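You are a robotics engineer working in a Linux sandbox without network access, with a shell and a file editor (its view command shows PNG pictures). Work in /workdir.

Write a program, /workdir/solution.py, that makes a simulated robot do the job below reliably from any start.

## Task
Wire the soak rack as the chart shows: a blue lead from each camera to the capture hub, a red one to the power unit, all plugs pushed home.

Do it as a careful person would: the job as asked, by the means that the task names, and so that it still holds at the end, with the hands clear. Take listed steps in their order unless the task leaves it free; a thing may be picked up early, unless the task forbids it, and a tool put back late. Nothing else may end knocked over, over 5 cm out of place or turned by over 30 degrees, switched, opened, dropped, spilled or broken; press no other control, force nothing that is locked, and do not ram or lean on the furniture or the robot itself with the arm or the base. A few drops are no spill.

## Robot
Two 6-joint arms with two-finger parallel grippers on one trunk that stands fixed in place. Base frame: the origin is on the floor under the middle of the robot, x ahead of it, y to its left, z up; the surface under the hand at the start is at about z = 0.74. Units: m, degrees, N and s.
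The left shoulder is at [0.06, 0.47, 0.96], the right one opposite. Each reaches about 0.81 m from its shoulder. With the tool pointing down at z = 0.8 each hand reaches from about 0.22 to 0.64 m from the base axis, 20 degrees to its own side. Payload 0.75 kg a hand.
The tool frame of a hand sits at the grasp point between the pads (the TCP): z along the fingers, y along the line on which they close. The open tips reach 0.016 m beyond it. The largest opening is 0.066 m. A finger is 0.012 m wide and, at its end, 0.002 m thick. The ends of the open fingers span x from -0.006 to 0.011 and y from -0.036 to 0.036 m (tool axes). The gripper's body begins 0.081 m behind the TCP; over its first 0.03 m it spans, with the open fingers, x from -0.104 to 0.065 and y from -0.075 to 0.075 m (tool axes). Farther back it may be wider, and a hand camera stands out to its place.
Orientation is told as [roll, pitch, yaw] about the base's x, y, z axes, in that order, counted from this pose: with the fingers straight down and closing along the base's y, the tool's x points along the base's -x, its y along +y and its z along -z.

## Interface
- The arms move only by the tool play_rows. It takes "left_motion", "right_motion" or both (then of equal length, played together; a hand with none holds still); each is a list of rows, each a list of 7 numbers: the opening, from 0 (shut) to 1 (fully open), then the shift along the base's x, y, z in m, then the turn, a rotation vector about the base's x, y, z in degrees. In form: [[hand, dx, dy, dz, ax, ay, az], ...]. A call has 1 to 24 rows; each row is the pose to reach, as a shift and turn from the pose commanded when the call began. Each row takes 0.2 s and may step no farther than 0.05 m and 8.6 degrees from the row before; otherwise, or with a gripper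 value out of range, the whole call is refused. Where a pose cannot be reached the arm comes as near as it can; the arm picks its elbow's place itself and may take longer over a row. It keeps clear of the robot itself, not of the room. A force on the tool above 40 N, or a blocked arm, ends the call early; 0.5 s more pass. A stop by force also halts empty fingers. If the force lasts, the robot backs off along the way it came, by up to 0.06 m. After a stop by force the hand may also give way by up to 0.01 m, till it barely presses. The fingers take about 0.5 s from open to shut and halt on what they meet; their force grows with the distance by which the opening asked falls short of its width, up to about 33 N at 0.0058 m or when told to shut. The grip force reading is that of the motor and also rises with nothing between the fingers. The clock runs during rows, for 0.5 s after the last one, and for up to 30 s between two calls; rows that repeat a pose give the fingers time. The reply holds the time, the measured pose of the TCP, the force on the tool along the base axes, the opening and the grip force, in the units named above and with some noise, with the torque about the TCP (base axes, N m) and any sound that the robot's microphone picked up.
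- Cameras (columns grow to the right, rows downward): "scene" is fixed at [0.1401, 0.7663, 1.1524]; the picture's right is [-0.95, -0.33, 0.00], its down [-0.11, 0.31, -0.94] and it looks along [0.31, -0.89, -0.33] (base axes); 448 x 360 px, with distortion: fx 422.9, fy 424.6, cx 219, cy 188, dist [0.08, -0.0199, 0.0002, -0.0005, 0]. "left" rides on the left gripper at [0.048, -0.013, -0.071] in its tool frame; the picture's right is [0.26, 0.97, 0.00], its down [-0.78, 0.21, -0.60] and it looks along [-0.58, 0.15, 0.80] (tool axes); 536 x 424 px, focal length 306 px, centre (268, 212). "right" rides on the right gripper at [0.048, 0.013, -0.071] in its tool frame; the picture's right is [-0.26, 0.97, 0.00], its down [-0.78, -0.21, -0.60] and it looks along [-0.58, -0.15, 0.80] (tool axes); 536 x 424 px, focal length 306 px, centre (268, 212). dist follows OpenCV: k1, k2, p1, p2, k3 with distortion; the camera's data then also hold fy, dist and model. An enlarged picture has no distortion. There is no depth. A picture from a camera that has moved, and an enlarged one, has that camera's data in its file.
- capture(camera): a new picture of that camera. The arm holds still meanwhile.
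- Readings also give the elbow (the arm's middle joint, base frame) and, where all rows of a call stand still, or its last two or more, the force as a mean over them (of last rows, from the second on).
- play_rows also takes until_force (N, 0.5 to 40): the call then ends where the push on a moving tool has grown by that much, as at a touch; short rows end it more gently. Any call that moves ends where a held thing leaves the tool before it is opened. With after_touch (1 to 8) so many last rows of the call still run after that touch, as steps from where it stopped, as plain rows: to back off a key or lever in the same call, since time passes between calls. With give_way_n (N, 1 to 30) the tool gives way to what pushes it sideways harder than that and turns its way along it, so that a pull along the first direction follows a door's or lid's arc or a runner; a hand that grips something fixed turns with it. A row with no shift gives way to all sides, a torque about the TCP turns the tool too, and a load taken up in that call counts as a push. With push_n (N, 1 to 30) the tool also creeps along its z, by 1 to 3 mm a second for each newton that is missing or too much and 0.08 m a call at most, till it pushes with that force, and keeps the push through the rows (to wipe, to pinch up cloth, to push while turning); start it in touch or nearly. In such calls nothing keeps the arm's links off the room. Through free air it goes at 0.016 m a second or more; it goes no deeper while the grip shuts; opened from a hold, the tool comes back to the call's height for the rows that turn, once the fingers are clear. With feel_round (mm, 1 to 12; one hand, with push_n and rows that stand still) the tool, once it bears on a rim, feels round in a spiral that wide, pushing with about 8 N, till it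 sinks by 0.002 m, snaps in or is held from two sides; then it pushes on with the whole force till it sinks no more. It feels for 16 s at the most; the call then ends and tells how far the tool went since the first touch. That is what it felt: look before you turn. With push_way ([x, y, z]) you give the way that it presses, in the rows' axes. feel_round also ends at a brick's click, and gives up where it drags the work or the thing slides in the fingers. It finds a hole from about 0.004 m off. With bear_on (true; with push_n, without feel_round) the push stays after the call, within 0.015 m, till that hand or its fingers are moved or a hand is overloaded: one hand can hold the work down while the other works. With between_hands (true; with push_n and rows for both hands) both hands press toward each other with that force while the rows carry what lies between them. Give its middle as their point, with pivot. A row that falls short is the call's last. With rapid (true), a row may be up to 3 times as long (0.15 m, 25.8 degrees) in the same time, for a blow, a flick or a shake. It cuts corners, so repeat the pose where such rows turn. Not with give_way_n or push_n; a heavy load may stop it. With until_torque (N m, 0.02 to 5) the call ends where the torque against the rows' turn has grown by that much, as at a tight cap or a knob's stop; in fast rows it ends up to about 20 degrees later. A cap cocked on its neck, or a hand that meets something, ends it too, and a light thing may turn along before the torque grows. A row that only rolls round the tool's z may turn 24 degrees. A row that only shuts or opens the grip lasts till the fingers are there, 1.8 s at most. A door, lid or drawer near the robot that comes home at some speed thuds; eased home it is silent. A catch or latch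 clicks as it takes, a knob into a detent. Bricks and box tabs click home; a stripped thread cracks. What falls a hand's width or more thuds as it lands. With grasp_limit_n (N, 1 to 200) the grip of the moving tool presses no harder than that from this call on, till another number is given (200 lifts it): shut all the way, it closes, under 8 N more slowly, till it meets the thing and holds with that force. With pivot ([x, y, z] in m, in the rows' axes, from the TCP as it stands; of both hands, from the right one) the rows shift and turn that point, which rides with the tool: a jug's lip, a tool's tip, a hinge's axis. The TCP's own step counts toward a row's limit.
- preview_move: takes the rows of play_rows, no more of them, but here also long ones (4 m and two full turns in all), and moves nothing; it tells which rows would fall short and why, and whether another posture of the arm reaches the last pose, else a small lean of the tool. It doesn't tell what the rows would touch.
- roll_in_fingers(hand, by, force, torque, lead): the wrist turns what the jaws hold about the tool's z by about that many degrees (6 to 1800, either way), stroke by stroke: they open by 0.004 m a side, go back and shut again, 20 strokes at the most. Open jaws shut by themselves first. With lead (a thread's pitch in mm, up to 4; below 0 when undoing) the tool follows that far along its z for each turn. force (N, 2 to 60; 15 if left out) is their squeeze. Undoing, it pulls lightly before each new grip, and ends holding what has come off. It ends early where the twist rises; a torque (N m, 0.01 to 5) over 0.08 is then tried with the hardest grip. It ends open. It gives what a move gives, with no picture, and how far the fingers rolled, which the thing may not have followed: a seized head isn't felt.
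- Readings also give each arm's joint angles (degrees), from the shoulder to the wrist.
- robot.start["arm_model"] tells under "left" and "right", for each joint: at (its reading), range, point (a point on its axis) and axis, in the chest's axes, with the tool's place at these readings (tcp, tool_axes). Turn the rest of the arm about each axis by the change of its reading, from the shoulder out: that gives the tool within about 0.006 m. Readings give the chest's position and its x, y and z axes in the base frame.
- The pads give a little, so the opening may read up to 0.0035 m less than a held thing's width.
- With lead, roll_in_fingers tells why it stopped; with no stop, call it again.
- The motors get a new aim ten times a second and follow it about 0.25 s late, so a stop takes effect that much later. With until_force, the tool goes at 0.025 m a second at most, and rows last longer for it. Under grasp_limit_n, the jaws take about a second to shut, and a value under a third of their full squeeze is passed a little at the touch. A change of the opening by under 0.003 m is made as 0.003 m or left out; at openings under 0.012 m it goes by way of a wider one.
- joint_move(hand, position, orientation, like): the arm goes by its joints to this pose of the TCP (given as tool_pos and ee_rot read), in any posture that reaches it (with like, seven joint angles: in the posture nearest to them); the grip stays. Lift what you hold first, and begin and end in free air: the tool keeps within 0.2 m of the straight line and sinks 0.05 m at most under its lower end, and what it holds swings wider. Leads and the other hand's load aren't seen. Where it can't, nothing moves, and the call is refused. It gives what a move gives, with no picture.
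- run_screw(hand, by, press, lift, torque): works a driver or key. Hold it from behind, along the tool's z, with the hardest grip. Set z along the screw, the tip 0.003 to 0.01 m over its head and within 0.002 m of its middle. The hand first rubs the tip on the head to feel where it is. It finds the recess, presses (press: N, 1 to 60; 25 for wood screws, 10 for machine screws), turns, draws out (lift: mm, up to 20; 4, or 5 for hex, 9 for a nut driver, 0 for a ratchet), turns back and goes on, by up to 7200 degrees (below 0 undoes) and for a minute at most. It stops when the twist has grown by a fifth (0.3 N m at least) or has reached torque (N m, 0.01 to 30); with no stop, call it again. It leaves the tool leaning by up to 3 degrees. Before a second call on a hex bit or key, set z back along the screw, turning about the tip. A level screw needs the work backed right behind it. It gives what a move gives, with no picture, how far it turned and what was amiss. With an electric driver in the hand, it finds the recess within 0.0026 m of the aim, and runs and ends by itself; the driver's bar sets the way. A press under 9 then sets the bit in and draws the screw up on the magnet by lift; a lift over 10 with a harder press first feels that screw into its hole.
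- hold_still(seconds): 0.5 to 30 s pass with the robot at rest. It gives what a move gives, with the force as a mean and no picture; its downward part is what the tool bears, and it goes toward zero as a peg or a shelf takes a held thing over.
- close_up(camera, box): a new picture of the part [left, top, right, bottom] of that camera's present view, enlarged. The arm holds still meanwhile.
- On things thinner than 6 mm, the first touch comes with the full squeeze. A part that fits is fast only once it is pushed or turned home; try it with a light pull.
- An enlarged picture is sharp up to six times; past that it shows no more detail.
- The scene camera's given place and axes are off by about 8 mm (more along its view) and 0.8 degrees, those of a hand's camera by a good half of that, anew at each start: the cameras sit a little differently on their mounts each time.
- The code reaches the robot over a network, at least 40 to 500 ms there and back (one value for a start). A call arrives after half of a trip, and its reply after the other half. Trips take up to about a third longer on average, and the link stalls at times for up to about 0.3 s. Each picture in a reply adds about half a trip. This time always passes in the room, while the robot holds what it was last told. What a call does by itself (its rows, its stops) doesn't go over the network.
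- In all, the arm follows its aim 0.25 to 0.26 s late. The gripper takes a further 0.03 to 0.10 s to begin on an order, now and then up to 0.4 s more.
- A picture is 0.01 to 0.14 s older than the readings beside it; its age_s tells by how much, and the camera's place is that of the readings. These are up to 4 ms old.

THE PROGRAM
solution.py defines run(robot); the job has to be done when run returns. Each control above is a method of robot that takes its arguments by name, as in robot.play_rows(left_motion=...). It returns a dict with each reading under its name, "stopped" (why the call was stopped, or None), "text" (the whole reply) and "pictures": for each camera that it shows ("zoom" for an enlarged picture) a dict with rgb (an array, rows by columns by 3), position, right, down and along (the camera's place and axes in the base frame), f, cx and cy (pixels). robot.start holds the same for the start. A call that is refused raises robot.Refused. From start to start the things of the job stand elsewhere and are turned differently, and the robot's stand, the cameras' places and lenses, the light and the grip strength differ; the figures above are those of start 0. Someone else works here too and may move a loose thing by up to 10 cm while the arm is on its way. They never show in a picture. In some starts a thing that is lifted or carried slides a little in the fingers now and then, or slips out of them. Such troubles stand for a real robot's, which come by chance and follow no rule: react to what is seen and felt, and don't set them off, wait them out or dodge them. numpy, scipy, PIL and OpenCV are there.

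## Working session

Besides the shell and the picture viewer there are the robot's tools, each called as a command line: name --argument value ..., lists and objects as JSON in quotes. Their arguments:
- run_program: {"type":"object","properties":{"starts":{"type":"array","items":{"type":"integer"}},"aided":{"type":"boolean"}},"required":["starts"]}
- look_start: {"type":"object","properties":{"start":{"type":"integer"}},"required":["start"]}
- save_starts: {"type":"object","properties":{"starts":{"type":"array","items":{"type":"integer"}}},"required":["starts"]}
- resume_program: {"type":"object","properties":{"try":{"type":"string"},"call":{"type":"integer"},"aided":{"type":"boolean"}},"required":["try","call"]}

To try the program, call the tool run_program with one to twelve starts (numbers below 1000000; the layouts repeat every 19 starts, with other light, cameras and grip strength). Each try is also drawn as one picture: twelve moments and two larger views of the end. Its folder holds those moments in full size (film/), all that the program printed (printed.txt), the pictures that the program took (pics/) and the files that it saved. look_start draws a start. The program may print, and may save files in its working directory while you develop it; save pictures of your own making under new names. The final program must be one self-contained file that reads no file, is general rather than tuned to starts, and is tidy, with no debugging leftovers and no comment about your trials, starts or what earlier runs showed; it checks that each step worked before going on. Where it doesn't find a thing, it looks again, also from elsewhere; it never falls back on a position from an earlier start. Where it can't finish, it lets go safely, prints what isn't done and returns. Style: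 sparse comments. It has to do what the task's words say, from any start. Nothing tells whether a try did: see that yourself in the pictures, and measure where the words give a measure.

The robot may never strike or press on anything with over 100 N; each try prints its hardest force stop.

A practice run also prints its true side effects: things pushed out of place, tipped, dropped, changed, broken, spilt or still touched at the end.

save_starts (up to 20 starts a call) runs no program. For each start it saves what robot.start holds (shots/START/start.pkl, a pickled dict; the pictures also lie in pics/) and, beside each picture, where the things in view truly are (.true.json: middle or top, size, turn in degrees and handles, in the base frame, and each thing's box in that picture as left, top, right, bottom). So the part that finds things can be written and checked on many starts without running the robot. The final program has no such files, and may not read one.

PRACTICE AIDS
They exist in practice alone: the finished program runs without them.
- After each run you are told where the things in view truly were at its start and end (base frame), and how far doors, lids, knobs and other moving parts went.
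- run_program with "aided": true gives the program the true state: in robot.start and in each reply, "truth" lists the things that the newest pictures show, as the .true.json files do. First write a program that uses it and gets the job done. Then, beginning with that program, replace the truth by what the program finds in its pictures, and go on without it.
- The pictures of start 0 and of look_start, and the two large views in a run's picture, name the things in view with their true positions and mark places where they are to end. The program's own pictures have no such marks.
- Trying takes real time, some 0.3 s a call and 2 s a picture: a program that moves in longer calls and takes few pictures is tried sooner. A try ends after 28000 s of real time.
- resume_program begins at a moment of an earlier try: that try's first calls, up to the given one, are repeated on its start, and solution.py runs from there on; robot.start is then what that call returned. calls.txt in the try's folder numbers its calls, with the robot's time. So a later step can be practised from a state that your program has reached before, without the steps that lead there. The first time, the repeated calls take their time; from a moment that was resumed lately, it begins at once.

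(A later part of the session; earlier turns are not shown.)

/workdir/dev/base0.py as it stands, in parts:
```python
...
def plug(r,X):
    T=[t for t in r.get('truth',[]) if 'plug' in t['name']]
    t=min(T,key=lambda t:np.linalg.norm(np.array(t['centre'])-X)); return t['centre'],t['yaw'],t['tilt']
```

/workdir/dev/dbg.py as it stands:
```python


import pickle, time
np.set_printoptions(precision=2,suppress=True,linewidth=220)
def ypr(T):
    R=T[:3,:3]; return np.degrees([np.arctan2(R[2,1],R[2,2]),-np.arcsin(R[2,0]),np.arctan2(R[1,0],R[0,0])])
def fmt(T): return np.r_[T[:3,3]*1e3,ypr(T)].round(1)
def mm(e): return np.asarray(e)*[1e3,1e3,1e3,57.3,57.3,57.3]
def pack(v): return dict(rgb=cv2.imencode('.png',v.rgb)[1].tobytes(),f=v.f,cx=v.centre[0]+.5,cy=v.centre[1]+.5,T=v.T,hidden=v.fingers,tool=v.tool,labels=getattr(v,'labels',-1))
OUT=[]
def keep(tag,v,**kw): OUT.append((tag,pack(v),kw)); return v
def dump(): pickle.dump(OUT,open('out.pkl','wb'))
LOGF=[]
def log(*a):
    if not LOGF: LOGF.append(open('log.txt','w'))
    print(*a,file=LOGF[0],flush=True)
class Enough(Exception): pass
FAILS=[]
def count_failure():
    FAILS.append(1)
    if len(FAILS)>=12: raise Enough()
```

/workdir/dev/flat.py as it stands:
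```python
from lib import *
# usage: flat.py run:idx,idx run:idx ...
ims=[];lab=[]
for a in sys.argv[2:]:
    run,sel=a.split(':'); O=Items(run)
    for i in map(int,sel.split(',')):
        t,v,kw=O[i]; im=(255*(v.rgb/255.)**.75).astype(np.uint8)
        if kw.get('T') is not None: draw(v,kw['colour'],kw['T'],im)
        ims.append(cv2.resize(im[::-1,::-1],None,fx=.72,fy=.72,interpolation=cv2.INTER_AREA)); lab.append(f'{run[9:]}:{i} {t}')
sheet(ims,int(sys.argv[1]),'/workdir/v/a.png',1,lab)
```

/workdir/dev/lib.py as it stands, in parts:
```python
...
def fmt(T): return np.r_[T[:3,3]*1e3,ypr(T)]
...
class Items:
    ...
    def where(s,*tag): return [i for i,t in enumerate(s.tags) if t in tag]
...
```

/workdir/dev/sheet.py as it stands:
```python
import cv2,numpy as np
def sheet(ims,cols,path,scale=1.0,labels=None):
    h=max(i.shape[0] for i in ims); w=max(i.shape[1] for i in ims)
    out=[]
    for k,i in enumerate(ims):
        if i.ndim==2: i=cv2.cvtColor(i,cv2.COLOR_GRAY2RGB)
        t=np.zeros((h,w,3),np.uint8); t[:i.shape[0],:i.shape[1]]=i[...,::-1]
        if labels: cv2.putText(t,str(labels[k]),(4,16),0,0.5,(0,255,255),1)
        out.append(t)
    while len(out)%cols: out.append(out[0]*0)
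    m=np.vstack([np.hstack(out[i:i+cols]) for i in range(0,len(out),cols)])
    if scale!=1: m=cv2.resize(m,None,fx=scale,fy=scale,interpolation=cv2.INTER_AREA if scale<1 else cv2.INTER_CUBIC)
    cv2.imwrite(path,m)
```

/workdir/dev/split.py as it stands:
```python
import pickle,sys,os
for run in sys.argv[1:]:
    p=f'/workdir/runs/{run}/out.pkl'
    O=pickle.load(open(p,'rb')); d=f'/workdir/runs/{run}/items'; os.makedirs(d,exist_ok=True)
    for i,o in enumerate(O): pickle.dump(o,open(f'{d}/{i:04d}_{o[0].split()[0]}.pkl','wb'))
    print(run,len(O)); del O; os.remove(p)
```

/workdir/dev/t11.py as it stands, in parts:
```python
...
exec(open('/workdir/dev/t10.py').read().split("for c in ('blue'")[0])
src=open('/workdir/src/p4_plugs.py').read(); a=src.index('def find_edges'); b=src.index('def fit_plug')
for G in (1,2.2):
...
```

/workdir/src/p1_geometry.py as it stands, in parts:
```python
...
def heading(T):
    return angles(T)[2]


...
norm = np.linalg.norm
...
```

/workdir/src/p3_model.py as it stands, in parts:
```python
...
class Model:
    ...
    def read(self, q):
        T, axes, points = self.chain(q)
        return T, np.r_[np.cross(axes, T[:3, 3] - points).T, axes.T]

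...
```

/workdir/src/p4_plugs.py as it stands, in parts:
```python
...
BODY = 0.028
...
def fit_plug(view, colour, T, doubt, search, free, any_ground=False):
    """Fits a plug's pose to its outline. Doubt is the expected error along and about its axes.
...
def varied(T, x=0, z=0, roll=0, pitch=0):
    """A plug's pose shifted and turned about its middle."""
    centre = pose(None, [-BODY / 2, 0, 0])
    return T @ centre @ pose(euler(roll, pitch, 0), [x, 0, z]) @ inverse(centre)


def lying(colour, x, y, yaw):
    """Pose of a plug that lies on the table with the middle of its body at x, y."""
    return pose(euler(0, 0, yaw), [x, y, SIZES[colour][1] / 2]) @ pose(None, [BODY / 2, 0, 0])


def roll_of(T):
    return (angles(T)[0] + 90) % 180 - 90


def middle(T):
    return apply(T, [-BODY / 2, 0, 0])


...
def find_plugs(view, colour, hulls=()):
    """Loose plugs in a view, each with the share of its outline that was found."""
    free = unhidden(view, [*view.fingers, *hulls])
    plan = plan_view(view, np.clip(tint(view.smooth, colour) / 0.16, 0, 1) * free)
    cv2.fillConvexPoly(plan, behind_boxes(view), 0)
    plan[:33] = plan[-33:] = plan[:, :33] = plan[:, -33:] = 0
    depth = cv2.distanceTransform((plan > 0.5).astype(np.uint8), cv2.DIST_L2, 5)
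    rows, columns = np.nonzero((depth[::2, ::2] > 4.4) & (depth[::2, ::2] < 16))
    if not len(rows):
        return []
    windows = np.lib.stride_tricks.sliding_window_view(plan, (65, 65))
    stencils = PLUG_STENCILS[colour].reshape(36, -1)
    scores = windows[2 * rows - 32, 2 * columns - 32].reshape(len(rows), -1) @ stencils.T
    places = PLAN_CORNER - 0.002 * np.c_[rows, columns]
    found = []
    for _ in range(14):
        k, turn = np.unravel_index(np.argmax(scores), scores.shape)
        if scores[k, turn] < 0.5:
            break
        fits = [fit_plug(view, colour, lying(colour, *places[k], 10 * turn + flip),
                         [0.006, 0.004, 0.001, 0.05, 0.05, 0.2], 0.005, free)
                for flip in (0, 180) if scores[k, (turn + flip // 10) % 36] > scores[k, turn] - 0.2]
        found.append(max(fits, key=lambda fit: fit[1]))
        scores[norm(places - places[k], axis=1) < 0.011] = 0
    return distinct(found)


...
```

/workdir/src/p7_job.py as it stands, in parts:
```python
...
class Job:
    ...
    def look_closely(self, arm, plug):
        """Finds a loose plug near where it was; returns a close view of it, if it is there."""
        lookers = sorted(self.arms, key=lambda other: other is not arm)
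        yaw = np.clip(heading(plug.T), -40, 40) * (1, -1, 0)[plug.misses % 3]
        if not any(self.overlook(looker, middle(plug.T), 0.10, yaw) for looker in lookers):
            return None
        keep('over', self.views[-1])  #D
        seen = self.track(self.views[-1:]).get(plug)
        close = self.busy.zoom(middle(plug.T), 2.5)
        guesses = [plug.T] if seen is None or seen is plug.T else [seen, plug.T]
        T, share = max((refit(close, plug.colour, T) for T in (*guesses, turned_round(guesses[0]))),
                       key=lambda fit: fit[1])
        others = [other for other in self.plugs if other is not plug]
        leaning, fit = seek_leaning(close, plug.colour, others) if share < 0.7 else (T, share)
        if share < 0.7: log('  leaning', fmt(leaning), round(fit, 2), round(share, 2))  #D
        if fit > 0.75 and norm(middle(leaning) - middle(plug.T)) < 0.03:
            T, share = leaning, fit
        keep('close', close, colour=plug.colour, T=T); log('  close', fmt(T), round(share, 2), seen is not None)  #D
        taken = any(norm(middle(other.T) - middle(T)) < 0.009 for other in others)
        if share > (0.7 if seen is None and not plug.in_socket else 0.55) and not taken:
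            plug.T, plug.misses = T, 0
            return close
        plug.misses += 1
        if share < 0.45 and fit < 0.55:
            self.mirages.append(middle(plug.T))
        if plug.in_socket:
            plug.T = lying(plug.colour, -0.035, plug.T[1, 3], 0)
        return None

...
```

```bash
cd /workdir/dev; ls ../runs/021_start23 | head -20; [ -f ../runs/021_start23/out.pkl ] && python3 split.py 021_start23; python3 - <<'E'
from lib import *
O=Items('021_start23'); print([(i,O.tags[i]) for i in range(174,215)])
E
python3 flat.py 4 021_start23:176,177,190,191,192,193,194,195,197,200,201,268
```

```text
calls.txt
film
film.png
items
log.txt
pics
printed.txt
solution.py
[(174, 'held'), (175, 'home'), (176, 'over'), (177, 'close'), (178, 'survey'), (179, 'survey'), (180, 'survey'), (181, 'survey'), (182, 'survey'), (183, 'survey'), (184, 'survey'), (185, 'survey'), (186, 'survey'), (187, 'survey'), (188, 'survey'), (189, 'survey'), (190, 'over'), (191, 'close'), (192, 'hover'), (193, 'neck'), (194, 'over'), (195, 'close'), (196, 'hover'), (197, 'over'), (198, 'close'), (199, 'hover'), (200, 'over'), (201, 'close'), (202, 'survey'), (203, 'survey'), (204, 'survey'), (205, 'survey'), (206, 'survey'), (207, 'survey'), (208, 'survey'), (209, 'survey'), (210, 'survey'), (211, 'survey'), (212, 'survey'), (213, 'survey'), (214, 'over')]
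```

View /workdir/v/a.png

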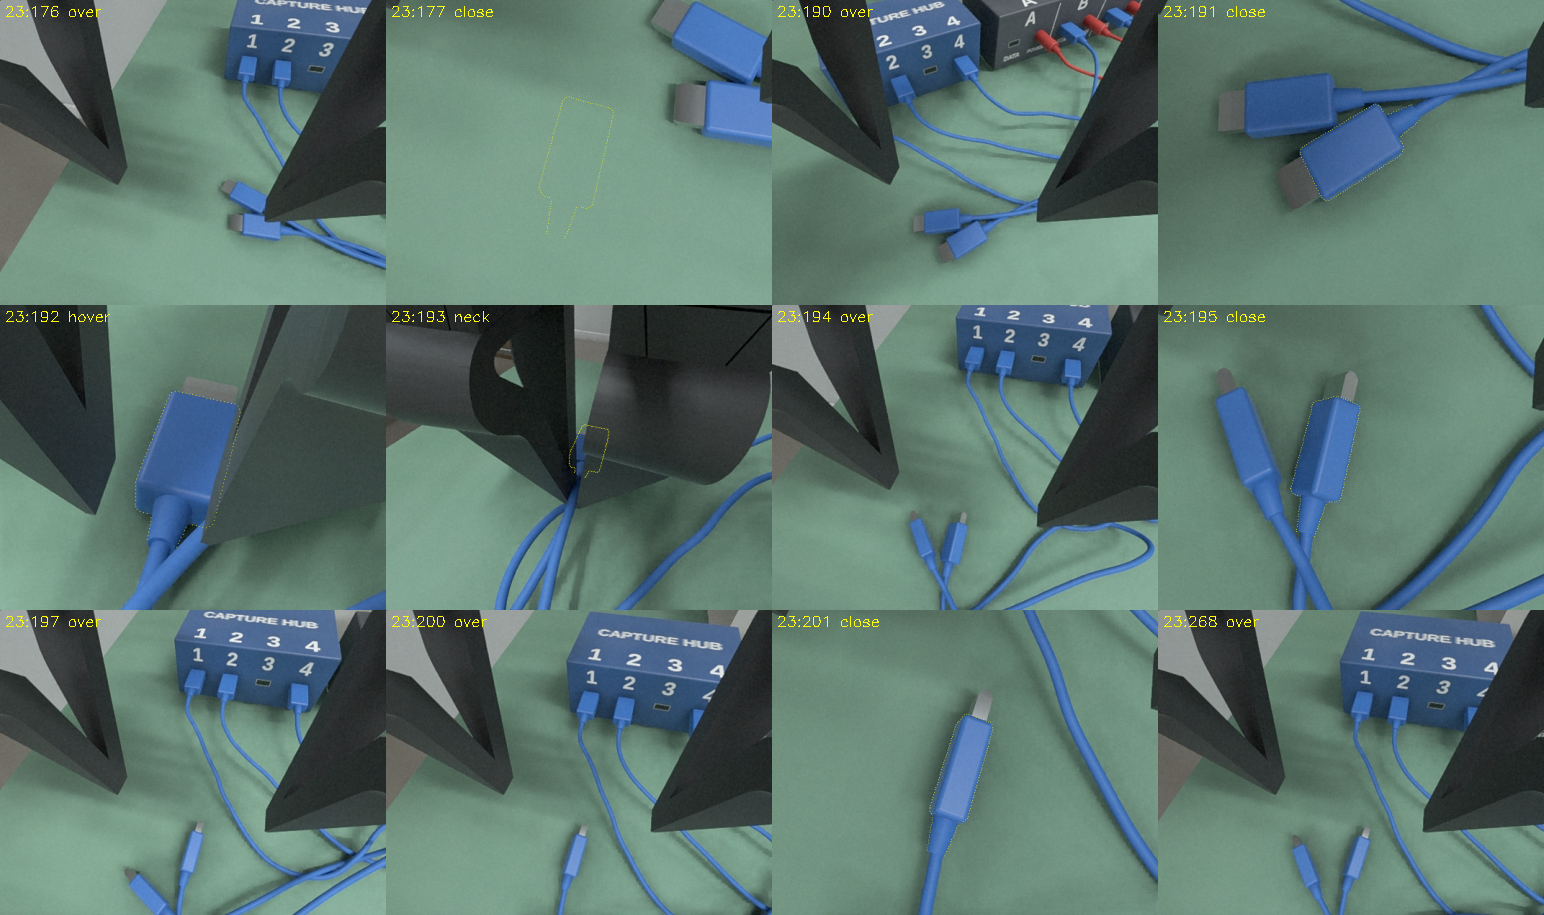

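```bash
cd /workdir; python3 - <<'E'
p='src/p4_plugs.py'; s=open(p).read()
old=s[s.index("        fits = [fit_plug(view, colour, lying(colour, *places[k], 10 * turn + flip),"):s.index("        scores[norm(places - places[k], axis=1) < 0.011] = 0")]
new='''        guesses = [lying(colour, *places[k], 10 * turn + flip) for flip in (0, 180)
                   if scores[k, (turn + flip // 10) % 36] > scores[k, turn] - 0.2]
        fits = [fit_plug(view, colour, T, [0.006, 0.004, 0.001, 0.05, 0.05, 0.2], 0.005, free) for T in guesses]
        if colour == "blue" and max(share for _, share in fits) < 0.8:
            rolled = [fit_plug(view, colour, varied(T, z=0.003, roll=roll),
                               [0.006, 0.004, 0.001, 0.2, 0.05, 0.2], 0.005, free)
                      for T in guesses for roll in (90, 45, -45)]
            fits += [fit for fit in rolled if fit[1] > 0.85]
        found.append(max(fits, key=lambda fit: fit[1]))
'''
s=s.replace(old,new); open(p,'w').write(s)
E
cat > dev/t43.py <<'E'
from lib import *
from multiprocessing import Pool
def f(a):
    run,i=a; t,v,kw=Items(run)[i]; t0=time.time()
    r=find_plugs(v,'blue'); return run,i,[(fmt(T).round(0),round(s,2)) for T,s in r if abs(roll_of(T))>20],time.time()-t0
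jobs=[]
for run in sys.argv[1:]:
    O=Items(run); jobs+=[(run,i) for i in O.where('survey','over')]
cv2.setNumThreads(1)
with Pool(8) as P: R=P.map(f,jobs)
for run,i,r,t in R:
    if r: print(run,i,r)
print(len(R),np.mean([r[3] for r in R]),max(r[3] for r in R))
E
cd dev; nproc; for r in 19 20 21 25 28 33 32; do [ -f ../runs/021_start$r/out.pkl ] && python3 split.py 021_start$r; done; OMP_NUM_THREADS=1 python3 t43.py 021_start23 | cut -c1-200 | head -80
```

```text
2
021_start23 6 [(array([-54., 252.,   9., -76.,  -5., -22.]), np.float64(0.9))]
021_start23 72 [(array([-168.,   70.,   11.,  100.,  -10.,   -9.]), np.float64(0.89))]
021_start23 132 [(array([-78., 235.,   8.,  75.,  -7., 131.]), np.float64(0.9))]
021_start23 142 [(array([-62., 214.,   0.,  85.,  16., -51.]), np.float64(0.86))]
021_start23 150 [(array([ 13., -84.,   8.,  38.,  -1.,   1.]), np.float64(0.92))]
021_start23 182 [(array([ 18.,  55.,  10., -35.,   1.,   1.]), np.float64(0.89))]
021_start23 194 [(array([-193.,  296.,    5.,   94.,    4.,   41.]), np.float64(1.0))]
021_start23 197 [(array([-156.,  253.,    4.,   94.,   -4.,   -3.]), np.float64(1.0)), (array([-199.,  288.,   -2.,   93.,   20.,   68.]), np.float64(1.0))]
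021_start23 200 [(array([-128.,  268.,    2.,   94.,    3.,   -4.]), np.float64(1.0))]
021_start23 204 [(array([-128.,  268.,    9.,  -82.,   -3.,   -3.]), np.float64(1.0)), (array([-197.,  287.,    4.,   82.,    2.,   62.]), np.float64(1.0))]
021_start23 206 [(array([-199.,  290.,    4.,   90.,    6.,   66.]), np.float64(0.98)), (array([20., 55.,  8., 40., -0.,  1.]), np.float64(0.89))]
021_start23 207 [(array([-129.,  271.,    5.,  103.,    2.,   -2.]), np.float64(1.0))]
021_start23 214 [(array([-127.,  269.,    1.,   98.,    2.,   -3.]), np.float64(1.0))]
021_start23 216 [(array([-128.,  269.,    0.,   98.,    2.,   -3.]), np.float64(1.0))]
021_start23 218 [(array([-128.,  268.,    2.,   94.,    3.,   -3.]), np.float64(1.0))]
021_start23 220 [(array([-128.,  269.,    1.,   98.,    2.,   -3.]), np.float64(1.0))]
021_start23 224 [(array([-128.,  269.,    5.,  100.,    2.,   -1.]), np.float64(1.0)), (array([-198.,  286.,    4.,   80.,   14.,   61.]), np.float64(0.97))]
021_start23 225 [(array([-127.,  271.,    2.,  106.,    5.,   -1.]), np.float64(1.0)), (array([-199.,  289.,    4.,   94.,    4.,   65.]), np.float64(1.0))]
021_start23 226 [(array([-127.,  274.,    3.,  100.,    3.,   -1.]), np.float64(1.0)), (array([-199.,  291.,    4.,   90.,    5.,   65.]), np.float64(1.0)), (array([ 16.,  50.,  10., -40.,  -0.,  -0.]
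021_start23 232 [(array([ 18., -12.,   9.,  42.,  -1.,   1.]), np.float64(0.88)), (array([ 16., -90.,  10., -40.,  -1.,  -1.]), np.float64(0.88))]
021_start23 234 [(array([-128.,  273.,    4.,  100.,    2.,   -1.]), np.float64(1.0))]
021_start23 240 [(array([-197.,  287.,    3.,   82.,    2.,   62.]), np.float64(1.0)), (array([-128.,  269.,    9.,  -81.,   -2.,   -3.]), np.float64(0.98))]
021_start23 242 [(array([-198.,  290.,    5.,   91.,    4.,   65.]), np.float64(0.98)), (array([ 17.,  55.,  10., -34.,   1.,   1.]), np.float64(0.89))]
021_start23 243 [(array([-129.,  271.,    5.,  102.,    2.,   -2.]), np.float64(1.0))]
021_start23 254 [(array([ 18., -12.,   9.,  42.,  -1.,   1.]), np.float64(0.91)), (array([ 16., -90.,  10., -40.,  -1.,  -1.]), np.float64(0.88))]
021_start23 258 [(array([-128.,  269.,    6.,  100.,    1.,   -1.]), np.float64(1.0)), (array([-198.,  287.,    4.,   80.,   13.,   61.]), np.float64(0.96))]
021_start23 259 [(array([-127.,  271.,    2.,  106.,    5.,   -0.]), np.float64(1.0)), (array([-199.,  289.,   10.,  -84.,   -9.,   65.]), np.float64(0.99))]
021_start23 260 [(array([-127.,  274.,    3.,  100.,    3.,   -0.]), np.float64(1.0)), (array([-199.,  291.,    4.,   90.,    5.,   65.]), np.float64(1.0)), (array([ 16.,  50.,  10., -40.,  -0.,  -0.]
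021_start23 262 [(array([-126.,  270.,    3.,  102.,    4.,   -2.]), np.float64(1.0)), (array([-198.,  289.,    2.,   89.,    1.,   63.]), np.float64(1.0))]
021_start23 265 [(array([-128.,  266.,    7.,  109.,    1.,   -8.]), np.float64(1.0)), (array([-176.,  313.,    3.,   88.,    1.,   51.]), np.float64(1.0))]
021_start23 268 [(array([-146.,  312.,    6.,   96.,    1.,   42.]), np.float64(1.0))]
021_start23 271 [(array([-124.,  345.,    4.,   95.,   -4.,    3.]), np.float64(1.0))]
021_start23 274 [(array([-144.,  313.,    4.,   90.,    2.,   35.]), np.float64(1.0))]
021_start23 277 [(array([-112.,  343.,    6.,   92.,   -6.,    3.]), np.float64(1.0))]
021_start23 280 [(array([-141.,  364.,    5.,   93.,   -3.,   16.]), np.float64(1.0))]
021_start23 283 [(array([-111.,  345.,    3.,   93.,    1.,   -3.]), np.float64(1.0))]
021_start23 300 [(array([-110.,  285.,    2.,   92.,    1.,   -5.]), np.float64(1.0)), (array([-141.,  316.,    6.,   92.,   -6.,   23.]), np.float64(1.0))]
021_start23 303 [(array([-145.,  352.,    3.,   88.,   -0.,   40.]), np.float64(1.0))]
021_start23 306 [(array([-116.,  351.,    2.,   88.,    1.,   34.]), np.float64(1.0)), (array([-111.,  284.,    4.,   90.,    1.,   -8.]), np.float64(0.99))]
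021_start23 309 [(array([-147.,  371.,    3.,   88.,   -0.,   43.]), np.float64(1.0)), (array([-111.,  283.,    2.,   90.,    4.,  -10.]), np.float64(1.0))]
021_start23 312 [(array([-112.,  284.,    7.,   89.,    1.,  -10.]), np.float64(1.0))]
021_start23 315 [(array([-110.,  284.,    1.,   87.,    1.,   -9.]), np.float64(1.0))]
021_start23 318 [(array([-112.,  283.,    5.,   93.,   -2.,  -12.]), np.float64(1.0))]
021_start23 321 [(array([-150.,  337.,    6.,   87.,   -6.,   11.]), np.float64(1.0))]
021_start23 331 [(array([-150.,  349.,   10.,  -63.,   -4.,   16.]), np.float64(0.93))]
021_start23 354 [(array([-155.,  362.,    8.,   87.,   -6.,   49.]), np.float64(1.0))]
021_start23 355 [(array([-154.,  364.,    6.,   88.,   -2.,   48.]), np.float64(1.0))]
021_start23 356 [(array([-154.,  366.,    6.,   90.,   -2.,   49.]), np.float64(1.0))]
021_start23 357 [(array([ 18.,  55.,  10., -35.,   1.,   1.]), np.float64(0.92))]
021_start23 369 [(array([ 16., -90.,  10., -40.,  -1.,  -1.]), np.float64(0.9)), (array([ 17., -12.,   9., -29.,   2.,   2.]), np.float64(0.88))]
021_start23 372 [(array([-155.,  361.,    6.,   88.,   -5.,   49.]), np.float64(0.99))]
021_start23 373 [(array([-155.,  362.,   10.,   85.,   -8.,   49.]), np.float64(0.99))]
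021_start23 374 [(array([-156.,  364.,    8.,   94.,   -0.,   50.]), np.float64(1.0))]
021_start23 375 [(array([18., 50.,  7., 35.,  1., -1.]), np.float64(0.9))]
021_start23 377 [(array([-155.,  362.,    8.,   89.,   -7.,   49.]), np.float64(1.0))]
021_start23 380 [(array([-125.,  334.,    8.,   90.,  -11.,    4.]), np.float64(1.0))]
021_start23 383 [(array([-112.,  364.,    7.,  -86.,   -3.,    9.]), np.float64(0.99))]
021_start23 386 [(array([-110.,  331.,    8.,   93.,  -10.,    1.]), np.float64(1.0))]
021_start23 389 [(array([-111.,  302.,    6.,   90.,   -8.,    3.]), np.float64(1.0))]
021_start23 392 [(array([-127.,  331.,    8.,   92.,  -10.,    2.]), np.float64(1.0))]
021_start23 416 [(array([ 13., -84.,   9., -30.,   0.,   1.]), np.float64(0.94))]
021_start23 418 [(array([-125.,  298.,    5.,   90.,   -0.,   -0.]), np.float64(1.0))]
021_start23 419 [(array([-125.,  301.,    6.,   93.,   -2.,    2.]), np.float64(1.0))]
021_start23 421 [(array([19., 55.,  8., 40., -1.,  1.]), np.float64(0.87))]
021_start23 422 [(array([-127.,  307.,    3.,   39.,    8.,   12.]), np.float64(0.92))]
203 0.7275851430564091 2.109527826309204
```

```bash
cd /workdir/dev; OMP_NUM_THREADS=1 python3 t43.py 021_start19 021_start20 021_start21 021_start25 021_start28 021_start33 | cut -c1-200 | head -80
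```

```text
021_start19 7 [(array([-127.,  353.,    7.,  -71.,    2.,    3.]), np.float64(0.95))]
021_start19 13 [(array([-125.,  306.,    5.,  109.,   -5.,    4.]), np.float64(0.95))]
021_start19 20 [(array([-105.,  163.,    8.,  104.,   -8.,   -5.]), np.float64(0.94))]
021_start19 27 [(array([-55.,  78.,   7., -71.,   3.,   2.]), np.float64(0.88))]
021_start19 76 [(array([-169.,  352.,   10.,  103.,  -11.,   -1.]), np.float64(0.9))]
021_start19 77 [(array([-166.,  218.,   10.,  -75.,   -6.,   -4.]), np.float64(0.92))]
021_start19 82 [(array([-169.,   24.,    8.,   48.,   -2.,    3.]), np.float64(0.97))]
021_start19 116 [(array([-166.,  218.,    6.,  110.,   -9.,   -6.]), np.float64(0.96))]
021_start19 196 [(array([ 19., -16.,   8.,  40.,  -0.,   1.]), np.float64(0.89))]
021_start20 11 [(array([-62.,  65.,   7., 106.,  -3.,   2.]), np.float64(0.96))]
021_start20 15 [(array([-125.,  366.,    7.,   44.,    1.,   29.]), np.float64(0.93))]
021_start20 39 [(array([-62.,  66.,  10.,  47.,  -6.,   4.]), np.float64(0.87))]
021_start20 46 [(array([-59.,  17.,   6., 108.,  -5.,   3.]), np.float64(0.91))]
021_start20 110 [(array([-163.,  115.,   12.,  105.,  -13.,  -11.]), np.float64(0.88))]
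021_start20 253 [(array([  8., 122.,   9., -40.,  -1.,  -0.]), np.float64(0.95))]
021_start21 6 [(array([-49., 306.,   6.,  48.,   2.,  16.]), np.float64(0.99))]
021_start21 11 [(array([-64.,  13.,   9.,  45.,  -4., -14.]), np.float64(0.95))]
021_start21 69 [(array([-168.,  351.,    9.,  -77.,   -3.,   27.]), np.float64(1.0))]
021_start21 70 [(array([-167.,  243.,    7.,  100.,   -0.,   32.]), np.float64(0.99))]
021_start21 71 [(array([-167.,   97.,    7.,  105.,   -4.,    2.]), np.float64(0.97))]
021_start21 120 [(array([-92., 234.,   7.,  63.,  -6., 141.]), np.float64(1.0))]
021_start21 128 [(array([-168.,  352.,   10.,  101.,   -4.,   28.]), np.float64(0.99))]
021_start21 129 [(array([-167.,  243.,    8.,   46.,   -2.,   33.]), np.float64(0.97))]
021_start21 130 [(array([-94., 236.,   7.,  88.,  -0., 129.]), np.float64(0.87))]
021_start21 138 [(array([ 14., -85.,   9., -30.,   0.,   1.]), np.float64(0.94))]
021_start21 207 [(array([ 14., -84.,   9.,  39.,  -1.,   1.]), np.float64(0.94))]
021_start21 211 [(array([ 19., 118.,   9., -42.,  -1.,  -1.]), np.float64(0.88))]
021_start21 212 [(array([ 18.,  55.,  10., -34.,   1.,   1.]), np.float64(0.89))]
021_start21 213 [(array([  8., 122.,   8., -35.,  -1.,  -0.]), np.float64(0.97))]
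021_start25 68 [(array([-167.,   32.,   10.,  115.,   -2.,  -17.]), np.float64(0.95))]
021_start25 148 [(array([  1., 288.,  21., 131.,   2.,  -1.]), np.float64(0.86))]
021_start25 198 [(array([ 10., 123.,   9., -33.,  -1.,   0.]), np.float64(0.97))]
021_start28 8 [(array([-39., 232.,   6.,  45.,   2.,   7.]), np.float64(0.98))]
021_start28 62 [(array([-81., 372.,   8.,  47.,  -2.,  11.]), np.float64(0.98))]
021_start28 104 [(array([  8., -85.,  10., -28.,  -1.,   0.]), np.float64(0.97))]
021_start28 108 [(array([-169.,  133.,   12.,  108.,  -10.,   18.]), np.float64(0.97))]
021_start28 124 [(array([-108.,  362.,   10.,   84.,  -15., -151.]), np.float64(0.88))]
021_start28 212 [(array([  8., 122.,   8., -36.,  -1.,  -0.]), np.float64(0.97))]
021_start28 218 [(array([  8., -85.,   8.,  40.,  -1.,   0.]), np.float64(0.97))]
021_start33 0 [(array([-25., 298.,   8.,  50.,  -2.,   1.]), np.float64(0.94))]
021_start33 1 [(array([-26., 346.,   8.,  48.,  -1.,   1.]), np.float64(0.91))]
021_start33 3 [(array([-73.,  96.,   8.,  46.,  -4.,   4.]), np.float64(0.94))]
021_start33 13 [(array([-25., 298.,   8., -73.,  -1.,   1.]), np.float64(0.89))]
021_start33 27 [(array([-102.,  131.,    7.,   48.,   -0.,   -4.]), np.float64(0.91))]
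021_start33 77 [(array([-157.,  246.,    6.,  105.,   -1.,   13.]), np.float64(0.96))]
021_start33 93 [(array([-170.,  147.,    7.,  112.,   -6.,    4.]), np.float64(0.96))]
021_start33 194 [(array([ 14., 123.,   8., -35.,  -0.,   0.]), np.float64(0.9))]
021_start33 200 [(array([  9., -85.,   7.,  37.,  -1.,   1.]), np.float64(0.97))]
489 0.6798857282275802 2.3932464122772217
```

```bash
cd /workdir; python3 - <<'E'
p='src/p4_plugs.py'; s=open(p).read()
old=s[s.index("        if colour == \"blue\" and max(share for _, share in fits) < 0.8:"):s.index("        found.append(max(fits, key=lambda fit: fit[1]))")]
new='''        if colour == "blue" and max(share for _, share in fits) < 0.8:  # it may stand on its edge
            for guess, roll in itertools.product(guesses, (90, 45, -45)):
                T, share = fit_plug(view, colour, varied(guess, z=0.003, roll=roll),
                                    [0.006, 0.004, 0.001, 0.2, 0.05, 0.2], 0.005, free)
                if share > 0.85 and middle(T)[0] < -BODY / 2:
                    fits.append((lying(colour, *middle(T)[:2], heading(T)), share - 0.2))
'''
s=s.replace(old,new); open(p,'w').write(s)
p='src/p7_job.py'; s=open(p).read()
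old="        taken = any(norm(middle(other.T) - middle(T)) < 0.009 for other in others)\n"
new="        taken = any(norm(middle(other.T) - middle(T)) < min(0.009, norm(middle(plug.T) - middle(T)))\n                    for other in others)\n"
assert old in s
s=s.replace(old,new); open(p,'w').write(s)
E
./mk.sh dev/dbg.py
```

```text
(no output)
```

run_program --starts '[22,23,24,32,26,27,29,30,31,34]'

```text
start 22: the program ran to its end; ended at 1900 s after 1300 calls; force stops 0; side effects: none; picture: runs/024_start22/film.png
truly, at the start (base frame, m): data lead middle [0.384, 0.301, 0.742]; data plug middle [0.495, 0.335, 0.745], turned -85.0 degrees; data plug middle [0.499, 0.287, 0.745], turned -85.0 degrees; data lead middle [0.374, 0.225, 0.742]; data plug middle [0.49, 0.229, 0.745], turned -100.0 degrees; data plug middle [0.482, 0.182, 0.745], turned -100.0 degrees; data lead middle [0.297, 0.104, 0.743]; data plug middle [0.418, 0.087, 0.745], turned -110.0 degrees; data plug middle [0.39, 0.043, 0.745], turned -106.0 degrees; data lead middle [0.364, 0.049, 0.742]; data plug middle [0.48, 0.039, 0.745], turned -107.0 degrees; data plug middle [0.466, -0.007, 0.745], turned -107.0 degrees; power lead middle [0.357, -0.121, 0.743]; power plug middle [0.459, -0.065, 0.746], turned -71.0 degrees; power plug middle [0.472, -0.109, 0.746], turned -79.0 degrees; power lead middle [0.336, -0.178, 0.743]
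truly, at the end (base frame, m): data lead middle [0.408, 0.11, 0.756]; data plug middle [0.519, 0.163, 0.772], turned -90.0 degrees; data plug middle [0.519, 0.062, 0.772], turned -90.0 degrees; data lead middle [0.425, 0.114, 0.756]; data plug middle [0.519, 0.231, 0.772], turned -90.0 degrees; data plug middle [0.519, -0.008, 0.772], turned -90.0 degrees; data lead middle [0.434, 0.06, 0.756]; data plug middle [0.519, 0.197, 0.772], turned -90.0 degrees; data plug middle [0.519, -0.078, 0.772], turned -90.0 degrees; data lead middle [0.433, -0.007, 0.754]; data plug middle [0.519, 0.129, 0.772], turned -90.0 degrees; data plug middle [0.519, -0.147, 0.772], turned -93.0 degrees; power lead middle [0.435, -0.114, 0.756]; power plug middle [0.519, 0.027, 0.772], turned -88.0 degrees; power plug middle [0.519, -0.249, 0.771], turned -89.0 degrees; power lead middle [0.44, -0.166, 0.762]
All the plugs are home.

start 23: the program ran to its end; ended at 2259 s after 1269 calls; force stops 1, the hardest at 40 N; side effects: none; picture: runs/024_start23/film.png
truly, at the start (base frame, m): data lead middle [0.365, 0.395, 0.744]; data plug middle [0.476, 0.441, 0.745], turned -81.0 degrees; data plug middle [0.477, 0.392, 0.745], turned -77.0 degrees; data lead middle [0.353, 0.372, 0.743]; data plug middle [0.467, 0.347, 0.745], turned -112.0 degrees; data plug middle [0.447, 0.304, 0.745], turned -114.0 degrees; data lead middle [0.308, 0.222, 0.743]; data plug middle [0.423, 0.242, 0.745], turned -91.0 degrees; data plug middle [0.42, 0.196, 0.745], turned -93.0 degrees; data lead middle [0.329, 0.162, 0.743]; data plug middle [0.444, 0.152, 0.745], turned -105.0 degrees; data plug middle [0.432, 0.106, 0.745], turned -108.0 degrees; power lead middle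 [0.371, 0.03, 0.742]; power plug middle [0.482, 0.065, 0.746], turned -85.0 degrees; power plug middle [0.487, 0.017, 0.746], turned -85.0 degrees; power lead middle [0.302, -0.019, 0.745]
truly, at the end (base frame, m): data lead middle [0.431, 0.271, 0.762]; data plug middle [0.519, 0.313, 0.772], turned -90.0 degrees; data plug middle [0.519, 0.212, 0.772], turned 90.0 degrees; data lead middle [0.423, 0.264, 0.759]; data plug middle [0.519, 0.381, 0.772], turned -90.0 degrees; data plug middle [0.519, 0.142, 0.772], turned -90.0 degrees; data lead middle [0.436, 0.207, 0.753]; data plug middle [0.519, 0.347, 0.772], turned -90.0 degrees; data plug middle [0.519, 0.072, 0.772], turned -90.0 degrees; data lead middle [0.435, 0.143, 0.756]; data plug middle [0.519, 0.279, 0.772], turned -90.0 degrees; data plug middle [0.519, 0.003, 0.772], turned -90.0 degrees; power lead middle [0.434, 0.041, 0.754]; power plug middle [0.519, 0.178, 0.772], turned -90.0 degrees; power plug middle [0.519, -0.099, 0.772], turned -91.0 degrees; power lead middle [0.462, -0.027, 0.761]
Trouble with the blue plug for hub port 3: a pose is out of the left arm's reach
All the plugs are home.

start 24: the program ran to its end; ended at 2155 s after 1018 calls; force stops 2, the hardest at 40 N; side effects: none; picture: runs/024_start24/film.png
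truly, at the start (base frame, m): data lead middle [0.269, 0.266, 0.742]; data plug middle [0.385, 0.251, 0.745], turned -109.0 degrees; data plug middle [0.369, 0.206, 0.745], turned -109.0 degrees; data lead middle [0.372, 0.105, 0.743]; data plug middle [0.477, 0.154, 0.745], turned -75.0 degrees; data plug middle [0.489, 0.108, 0.745], turned -76.0 degrees; data lead middle [0.367, 0.044, 0.742]; data plug middle [0.481, 0.064, 0.745], turned -88.0 degrees; data plug middle [0.48, 0.017, 0.745], turned -94.0 degrees; data lead middle [0.352, -0.082, 0.742]; data plug middle [0.463, -0.045, 0.745], turned -84.0 degrees; data plug middle [0.468, -0.093, 0.745], turned -84.0 degrees; power lead middle [0.341, -0.189, 0.742]; power plug middle [0.449, -0.141, 0.746], turned -74.0 degrees; power plug middle [0.453, -0.186, 0.746], turned -91.0 degrees; power lead middle [0.301, -0.247, 0.743]
truly, at the end (base frame, m): data lead middle [0.238, 0.256, 0.74]; data plug middle [0.352, 0.263, 0.745], turned -104.0 degrees; data plug middle [0.349, 0.217, 0.745], turned -92.0 degrees; data lead middle [0.387, 0.083, 0.75]; data plug middle [0.519, 0.181, 0.772], turned -90.0 degrees; data plug middle [0.412, -0.086, 0.746], turned -142.0 degrees; data lead middle [0.389, 0.034, 0.749]; data plug middle [0.519, 0.147, 0.772], turned -90.0 degrees; data plug middle [0.415, -0.137, 0.745], turned -130.0 degrees; data lead middle [0.402, -0.046, 0.749]; data plug middle [0.519, 0.079, 0.772], turned -90.0 degrees; data plug middle [0.412, -0.235, 0.745], turned -164.0 degrees; power lead middle [0.243, -0.193, 0.741]; power plug middle [0.351, -0.137, 0.746], turned -64.0 degrees; power plug middle [0.352, -0.181, 0.746], turned -72.0 degrees; power lead middle [0.24, -0.261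, 0.74]
Trouble with the blue plug for camera C: it sits badly in the fingers
Trouble with the blue plug for camera C: it sits badly in the fingers
Trouble with the blue plug for camera C: it sits badly in the fingers
Trouble with the blue plug for camera C: it sits badly in the fingers
Trouble with the blue plug for camera C: it sits badly in the fingers
Trouble with the blue plug for camera D: it sits badly in the fingers
Trouble with the blue plug for camera D: it sits badly in the fingers
Trouble with the blue plug for camera D: it sits badly in the fingers
Trouble with the blue plug for camera D: it sits badly in the fingers
Trouble with the blue plug for camera D: it sits badly in the fingers
Trouble with the blue plug for camera D: it sits badly in the fingers
Trouble with the blue plug for camera B: the right arm stopped in row 2 (right hand): the force on the tool passed its limit at 40 N (the readings are from after the stop); the commanded pose is now the measured one
enough
Not done: blue plug for camera C, blue plug for camera D, blue plug for camera B, red plug for camera A, red plug for power unit port 1, red plug for power unit port 3, red plug for camera B, red plug for power unit port 4, red plug for camera C, blue plug for camera A, blue plug for hub port 3, red plug for camera D, red plug for power unit port 2

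start 32: the program ran to its end; ended at 2501 s after 1358 calls; force stops 2, the hardest at 46 N; side effects: none; picture: runs/024_start32/film.png
truly, at the start (base frame, m): data lead middle [0.336, 0.365, 0.742]; data plug middle [0.449, 0.388, 0.745], turned -87.0 degrees; data plug middle [0.451, 0.34, 0.745], turned -93.0 degrees; data lead middle [0.363, 0.289, 0.742]; data plug middle [0.474, 0.26, 0.745], turned -115.0 degrees; data plug middle [0.456, 0.216, 0.745], turned -117.0 degrees; data lead middle [0.273, 0.048, 0.742]; data plug middle [0.382, 0.089, 0.745], turned -82.0 degrees; data plug middle [0.389, 0.041, 0.745], turned -82.0 degrees; data lead middle [0.349, 0.026, 0.743]; data plug middle [0.461, 0.044, 0.745], turned -92.0 degrees; data plug middle [0.46, -0.004, 0.745], turned -92.0 degrees; power lead middle [0.364, -0.051, 0.742]; power plug middle [0.48, -0.042, 0.746], turned -98.0 degrees; power plug middle [0.474, -0.09, 0.746], turned -98.0 degrees; power lead middle [0.355, -0.125, 0.742]
truly, at the end (base frame, m): data lead middle [0.408, 0.163, 0.756]; data plug middle [0.519, 0.213, 0.772], turned -90.0 degrees; data plug middle [0.519, 0.112, 0.772], turned -90.0 degrees; data lead middle [0.424, 0.164, 0.757]; data plug middle [0.519, 0.281, 0.772], turned -90.0 degrees; data plug middle [0.519, 0.042, 0.772], turned -91.0 degrees; data lead middle [0.464, 0.109, 0.758]; data plug middle [0.519, 0.246, 0.772], turned -87.0 degrees; data plug middle [0.519, -0.028, 0.772], turned -90.0 degrees; data lead middle [0.434, 0.041, 0.754]; data plug middle [0.519, 0.179, 0.772], turned -90.0 degrees; data plug middle [0.519, -0.098, 0.772], turned -90.0 degrees; power lead middle [0.435, -0.065, 0.755]; power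 plug middle [0.519, 0.078, 0.772], turned -90.0 degrees; power plug middle [0.519, -0.199, 0.772], turned -91.0 degrees; power lead middle [0.433, -0.129, 0.756]
Trouble with the blue plug for camera C: it lies out of reach
Trouble with the blue plug for camera C: it cannot be laid there
While letting go: it cannot be laid there
While letting go: it cannot be laid there
While letting go: it cannot be laid there
Trouble with the blue plug for camera C: it cannot be laid there
While letting go: it cannot be laid there
While letting go: it cannot be laid there
While letting go: it cannot be laid there
Trouble with the blue plug for camera C: the fingers closed to 8 mm
While letting go: the left arm stopped in row 3 (left hand): the force on the tool passed its limit at 46 N (the readings are from after the stop); the commanded pose is now the measured one
Trouble with the blue plug for camera C: it is no longer where it was
Trouble with the blue plug for camera B: it sits badly in the fingers
All the plugs are home.

start 26: the program ran to its end; ended at 1711 s after 1097 calls; force stops 2, the hardest at 40 N; side effects: none; picture: runs/024_start26/film.png
truly, at the start (base frame, m): data lead middle [0.297, 0.265, 0.743]; data plug middle [0.379, 0.349, 0.745], turned -56.0 degrees; data plug middle [0.405, 0.307, 0.745], turned -55.0 degrees; data lead middle [0.368, 0.238, 0.743]; data plug middle [0.484, 0.247, 0.745], turned -99.0 degrees; data plug middle [0.477, 0.199, 0.745], turned -99.0 degrees; data lead middle [0.357, 0.139, 0.742]; data plug middle [0.473, 0.149, 0.745], turned -97.0 degrees; data plug middle [0.467, 0.101, 0.745], turned -97.0 degrees; data lead middle [0.323, 0.034, 0.742]; data plug middle [0.438, 0.055, 0.745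], turned -92.0 degrees; data plug middle [0.436, 0.007, 0.745], turned -92.0 degrees; power lead middle [0.349, -0.091, 0.742]; power plug middle [0.449, -0.031, 0.746], turned -71.0 degrees; power plug middle [0.464, -0.076, 0.746], turned -76.0 degrees; power lead middle [0.324, -0.134, 0.743]
truly, at the end (base frame, m): data lead middle [0.408, 0.16, 0.754]; data plug middle [0.519, 0.213, 0.772], turned -90.0 degrees; data plug middle [0.519, 0.112, 0.772], turned -90.0 degrees; data lead middle [0.424, 0.159, 0.757]; data plug middle [0.519, 0.281, 0.772], turned -89.0 degrees; data plug middle [0.519, 0.042, 0.772], turned -90.0 degrees; data lead middle [0.435, 0.111, 0.756]; data plug middle [0.519, 0.247, 0.772], turned -90.0 degrees; data plug middle [0.519, -0.028, 0.772], turned -90.0 degrees; data lead middle [0.435, 0.041, 0.753]; data plug middle [0.519, 0.179, 0.772], turned -90.0 degrees; data plug middle [0.519, -0.098, 0.772], turned -90.0 degrees; power lead middle [0.434, -0.064, 0.755]; power plug middle [0.519, 0.078, 0.772], turned -90.0 degrees; power plug middle [0.519, -0.199, 0.772], turned -90.0 degrees; power lead middle [0.433, -0.129, 0.757]
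All the plugs are home.

start 27: the program ran to its end; ended at 1855 s after 1154 calls; force stops 1, the hardest at 40 N; side effects: none; picture: runs/024_start27/film.png
truly, at the start (base frame, m): data lead middle [0.338, 0.394, 0.742]; data plug middle [0.453, 0.372, 0.745], turned -113.0 degrees; data plug middle [0.434, 0.328, 0.745], turned -113.0 degrees; data lead middle [0.36, 0.221, 0.742]; data plug middle [0.469, 0.261, 0.745], turned -82.0 degrees; data plug middle [0.476, 0.213, 0.745], turned -82.0 degrees; data lead middle [0.355, 0.148, 0.742]; data plug middle [0.47, 0.167, 0.745], turned -93.0 degrees; data plug middle [0.468, 0.119, 0.745], turned -93.0 degrees; data lead middle [0.321, 0.075, 0.742]; data plug middle [0.437, 0.08, 0.745], turned -99.0 degrees; data plug middle [0.429, 0.033, 0.745], turned -99.0 degrees; power lead middle [0.353, -0.101, 0.742]; power plug middle [0.451, -0.038, 0.746], turned -73.0 degrees; power plug middle [0.468, -0.082, 0.746], turned -70.0 degrees; power lead middle [0.342, -0.121, 0.745]
truly, at the end (base frame, m): data lead middle [0.408, 0.159, 0.756]; data plug middle [0.519, 0.213, 0.772], turned -90.0 degrees; data plug middle [0.519, 0.112, 0.772], turned -90.0 degrees; data lead middle [0.424, 0.163, 0.755]; data plug middle [0.519, 0.281, 0.772], turned -90.0 degrees; data plug middle [0.519, 0.042, 0.772], turned -90.0 degrees; data lead middle [0.436, 0.113, 0.756]; data plug middle [0.519, 0.247, 0.772], turned -90.0 degrees; data plug middle [0.519, -0.028, 0.772], turned -90.0 degrees; data lead middle [0.435, 0.041, 0.754]; data plug middle [0.519, 0.179, 0.772], turned -90.0 degrees; data plug middle [0.519, -0.098, 0.772], turned -90.0 degrees; power lead middle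 [0.435, -0.061, 0.753]; power plug middle [0.519, 0.078, 0.772], turned -89.0 degrees; power plug middle [0.519, -0.199, 0.772], turned -90.0 degrees; power lead middle [0.434, -0.13, 0.756]
Trouble with the red plug for power unit port 4: the right arm stopped in row 7 (right hand): the held thing left the tool; the commanded pose is now the measured one
Trouble with the red plug for power unit port 4: it sits badly in the fingers
All the plugs are home.

start 29: the program ran to its end; ended at 1659 s after 1103 calls; force stops 3, the hardest at 40 N; side effects: none; picture: runs/024_start29/film.png
truly, at the start (base frame, m): data lead middle [0.301, 0.379, 0.742]; data plug middle [0.416, 0.399, 0.745], turned -92.0 degrees; data plug middle [0.414, 0.351, 0.745], turned -92.0 degrees; data lead middle [0.273, 0.205, 0.742]; data plug middle [0.363, 0.279, 0.745], turned -63.0 degrees; data plug middle [0.385, 0.236, 0.745], turned -63.0 degrees; data lead middle [0.37, 0.202, 0.745]; data plug middle [0.485, 0.199, 0.745], turned -105.0 degrees; data plug middle [0.473, 0.152, 0.745], turned -105.0 degrees; data lead middle [0.371, 0.079, 0.742]; data plug middle [0.479, 0.097, 0.745], turned -81.0 degrees; data plug middle [0.487, 0.05, 0.745], turned -81.0 degrees; power lead middle [0.309, 0.034, 0.742]; power plug middle [0.42, 0.044, 0.746], turned -96.0 degrees; power plug middle [0.423, -0.002, 0.746], turned -99.0 degrees; power lead middle [0.325, -0.026, 0.744]
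truly, at the end (base frame, m): data lead middle [0.408, 0.209, 0.756]; data plug middle [0.519, 0.263, 0.772], turned -90.0 degrees; data plug middle [0.519, 0.162, 0.772], turned -90.0 degrees; data lead middle [0.424, 0.212, 0.756]; data plug middle [0.519, 0.331, 0.772], turned -90.0 degrees; data plug middle [0.519, 0.092, 0.772], turned -90.0 degrees; data lead middle [0.432, 0.159, 0.756]; data plug middle [0.519, 0.297, 0.772], turned -90.0 degrees; data plug middle [0.519, 0.022, 0.772], turned -90.0 degrees; data lead middle [0.435, 0.097, 0.754]; data plug middle [0.519, 0.229, 0.772], turned -90.0 degrees; data plug middle [0.519, -0.048, 0.772], turned -90.0 degrees; power lead middle [0.434, -0.009, 0.754]; power plug middle [0.519, 0.128, 0.772], turned -90.0 degrees; power lead middle [0.434, -0.082, 0.756]; power plug middle [0.519, 0.058, 0.772], turned -90.0 degrees
All the plugs are home.

start 30: the program ran to its end; ended at 2028 s after 1392 calls; force stops 0; side effects: none; picture: runs/024_start30/film.png
truly, at the start (base frame, m): data lead middle [0.39, 0.381, 0.742]; data plug middle [0.492, 0.325, 0.745], turned -107.0 degrees; data lead middle [0.288, 0.169, 0.743]; data plug middle [0.385, 0.237, 0.745], turned -68.0 degrees; data plug middle [0.4, 0.191, 0.745], turned -70.0 degrees; data lead middle [0.33, 0.117, 0.743]; data plug middle [0.442, 0.147, 0.745], turned -87.0 degrees; data plug middle [0.445, 0.099, 0.745], turned -88.0 degrees; data lead middle [0.37, 0.042, 0.743]; data plug middle [0.486, 0.061, 0.745], turned -94.0 degrees; data plug middle [0.481, 0.013, 0.745], turned -95.0 degrees; power lead middle [0.369, -0.014, 0.743]; power plug middle [0.482, -0.028, 0.746], turned -102.0 degrees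; power plug middle [0.472, -0.073, 0.746], turned -109.0 degrees; power lead middle [0.361, -0.178, 0.742]; power plug middle [0.469, -0.136, 0.746], turned -81.0 degrees
truly, at the end (base frame, m): data lead middle [0.408, 0.16, 0.756]; data plug middle [0.519, 0.213, 0.772], turned -90.0 degrees; data plug middle [0.519, 0.112, 0.772], turned -90.0 degrees; data lead middle [0.424, 0.163, 0.756]; data plug middle [0.519, 0.281, 0.772], turned -90.0 degrees; data plug middle [0.519, 0.042, 0.772], turned -90.0 degrees; data lead middle [0.456, 0.104, 0.759]; data plug middle [0.519, 0.246, 0.772], turned -88.0 degrees; data plug middle [0.519, -0.028, 0.772], turned -90.0 degrees; data lead middle [0.434, 0.045, 0.753]; data plug middle [0.519, 0.179, 0.772], turned -90.0 degrees; data plug middle [0.519, -0.098, 0.772], turned -90.0 degrees; power lead middle [0.435, -0.058, 0.752]; power plug middle [0.519, 0.078, 0.772], turned -90.0 degrees; power plug middle [0.519, -0.199, 0.772], turned -91.0 degrees; power lead middle [0.436, -0.117, 0.757]
All the plugs are home.

start 31: the program ran to its end; ended at 1901 s after 1157 calls; force stops 1, the hardest at 40 N; side effects: none; picture: runs/024_start31/film.png
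truly, at the start (base frame, m): data lead middle [0.324, 0.334, 0.743]; data plug middle [0.432, 0.375, 0.745], turned -82.0 degrees; data plug middle [0.44, 0.328, 0.745], turned -82.0 degrees; data lead middle [0.296, 0.289, 0.743]; data plug middle [0.407, 0.245, 0.745], turned -116.0 degrees; data plug middle [0.375, 0.21, 0.745], turned -125.0 degrees; data lead middle [0.339, 0.186, 0.742]; data plug middle [0.447, 0.144, 0.745], turned -123.0 degrees; data plug middle [0.421, 0.104, 0.745], turned -123.0 degrees; data lead middle [0.339, 0.047, 0.742]; data plug middle [0.455, 0.057, 0.745], turned -97.0 degrees; data plug middle [0.449, 0.009, 0.745], turned -97.0 degrees; power lead middle [0.355, -0.024, 0.742]; power plug middle [0.472, -0.031, 0.746], turned -105.0 degrees; power plug middle [0.459, -0.077, 0.746], turned -105.0 degrees; power lead middle [0.319, -0.21, 0.742]
truly, at the end (base frame, m): data lead middle [0.418, 0.174, 0.762]; data plug middle [0.519, 0.213, 0.772], turned -90.0 degrees; data plug middle [0.519, 0.112, 0.772], turned -90.0 degrees; data lead middle [0.44, 0.152, 0.76]; data plug middle [0.519, 0.281, 0.772], turned -90.0 degrees; data plug middle [0.519, 0.042, 0.772], turned -90.0 degrees; data lead middle [0.435, 0.111, 0.755]; data plug middle [0.519, 0.247, 0.772], turned -90.0 degrees; data plug middle [0.519, -0.028, 0.772], turned -90.0 degrees; data lead middle [0.435, 0.04, 0.753]; data plug middle [0.519, 0.179, 0.772], turned -90.0 degrees; data plug middle [0.519, -0.098, 0.772], turned -90.0 degrees; power lead middle [0.434, -0.06, 0.754]; power plug middle [0.519, 0.078, 0.772], turned -89.0 degrees; power plug middle [0.519, -0.199, 0.772], turned -91.0 degrees; power lead middle [0.433, -0.129, 0.756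]
Trouble with the blue plug for hub port 1: the left arm stopped in row 1 (left hand): the force on the tool passed its limit at 40 N (the readings are from after the stop); the commanded pose is now the measured one
All the plugs are home.

start 34: the program ran to its end; ended at 1654 s after 1065 calls; force stops 0; side effects: none; picture: runs/024_start34/film.png
truly, at the start (base frame, m): data lead middle [0.316, 0.289, 0.742]; data plug middle [0.421, 0.34, 0.745], turned -74.0 degrees; data plug middle [0.431, 0.294, 0.745], turned -83.0 degrees; data lead middle [0.3, 0.239, 0.743]; data plug middle [0.416, 0.241, 0.745], turned -99.0 degrees; data plug middle [0.408, 0.193, 0.745], turned -98.0 degrees; data lead middle [0.349, 0.153, 0.742]; data plug middle [0.466, 0.152, 0.745], turned -102.0 degrees; data plug middle [0.455, 0.105, 0.745], turned -102.0 degrees; data lead middle [0.335, 0.008, 0.742]; data plug middle [0.439, 0.061, 0.745], turned -75.0 degrees; data plug middle [0.451, 0.014, 0.745], turned -75.0 degrees; power lead middle [0.32, -0.101, 0.742]; power plug middle [0.413, -0.034, 0.746], turned -66.0 degrees; power plug middle [0.435, -0.076, 0.746], turned -66.0 degrees; power lead middle [0.315, -0.15, 0.744]
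truly, at the end (base frame, m): data lead middle [0.408, 0.159, 0.756]; data plug middle [0.519, 0.213, 0.772], turned -90.0 degrees; data plug middle [0.519, 0.112, 0.772], turned -90.0 degrees; data lead middle [0.424, 0.162, 0.756]; data plug middle [0.519, 0.281, 0.772], turned -90.0 degrees; data plug middle [0.519, 0.042, 0.772], turned -90.0 degrees; data lead middle [0.434, 0.111, 0.756]; data plug middle [0.519, 0.247, 0.772], turned -90.0 degrees; data plug middle [0.519, -0.028, 0.772], turned -91.0 degrees; data lead middle [0.435, 0.041, 0.754]; data plug middle [0.519, 0.179, 0.772], turned -90.0 degrees; data plug middle [0.519, -0.098, 0.772], turned -90.0 degrees; power lead middle [0.435, -0.062, 0.754]; power plug middle [0.519, 0.078, 0.772], turned -90.0 degrees; power plug middle [0.519, -0.199, 0.771], turned -91.0 degrees; power lead middle [0.433, -0.13, 0.756]
All the plugs are home.
```

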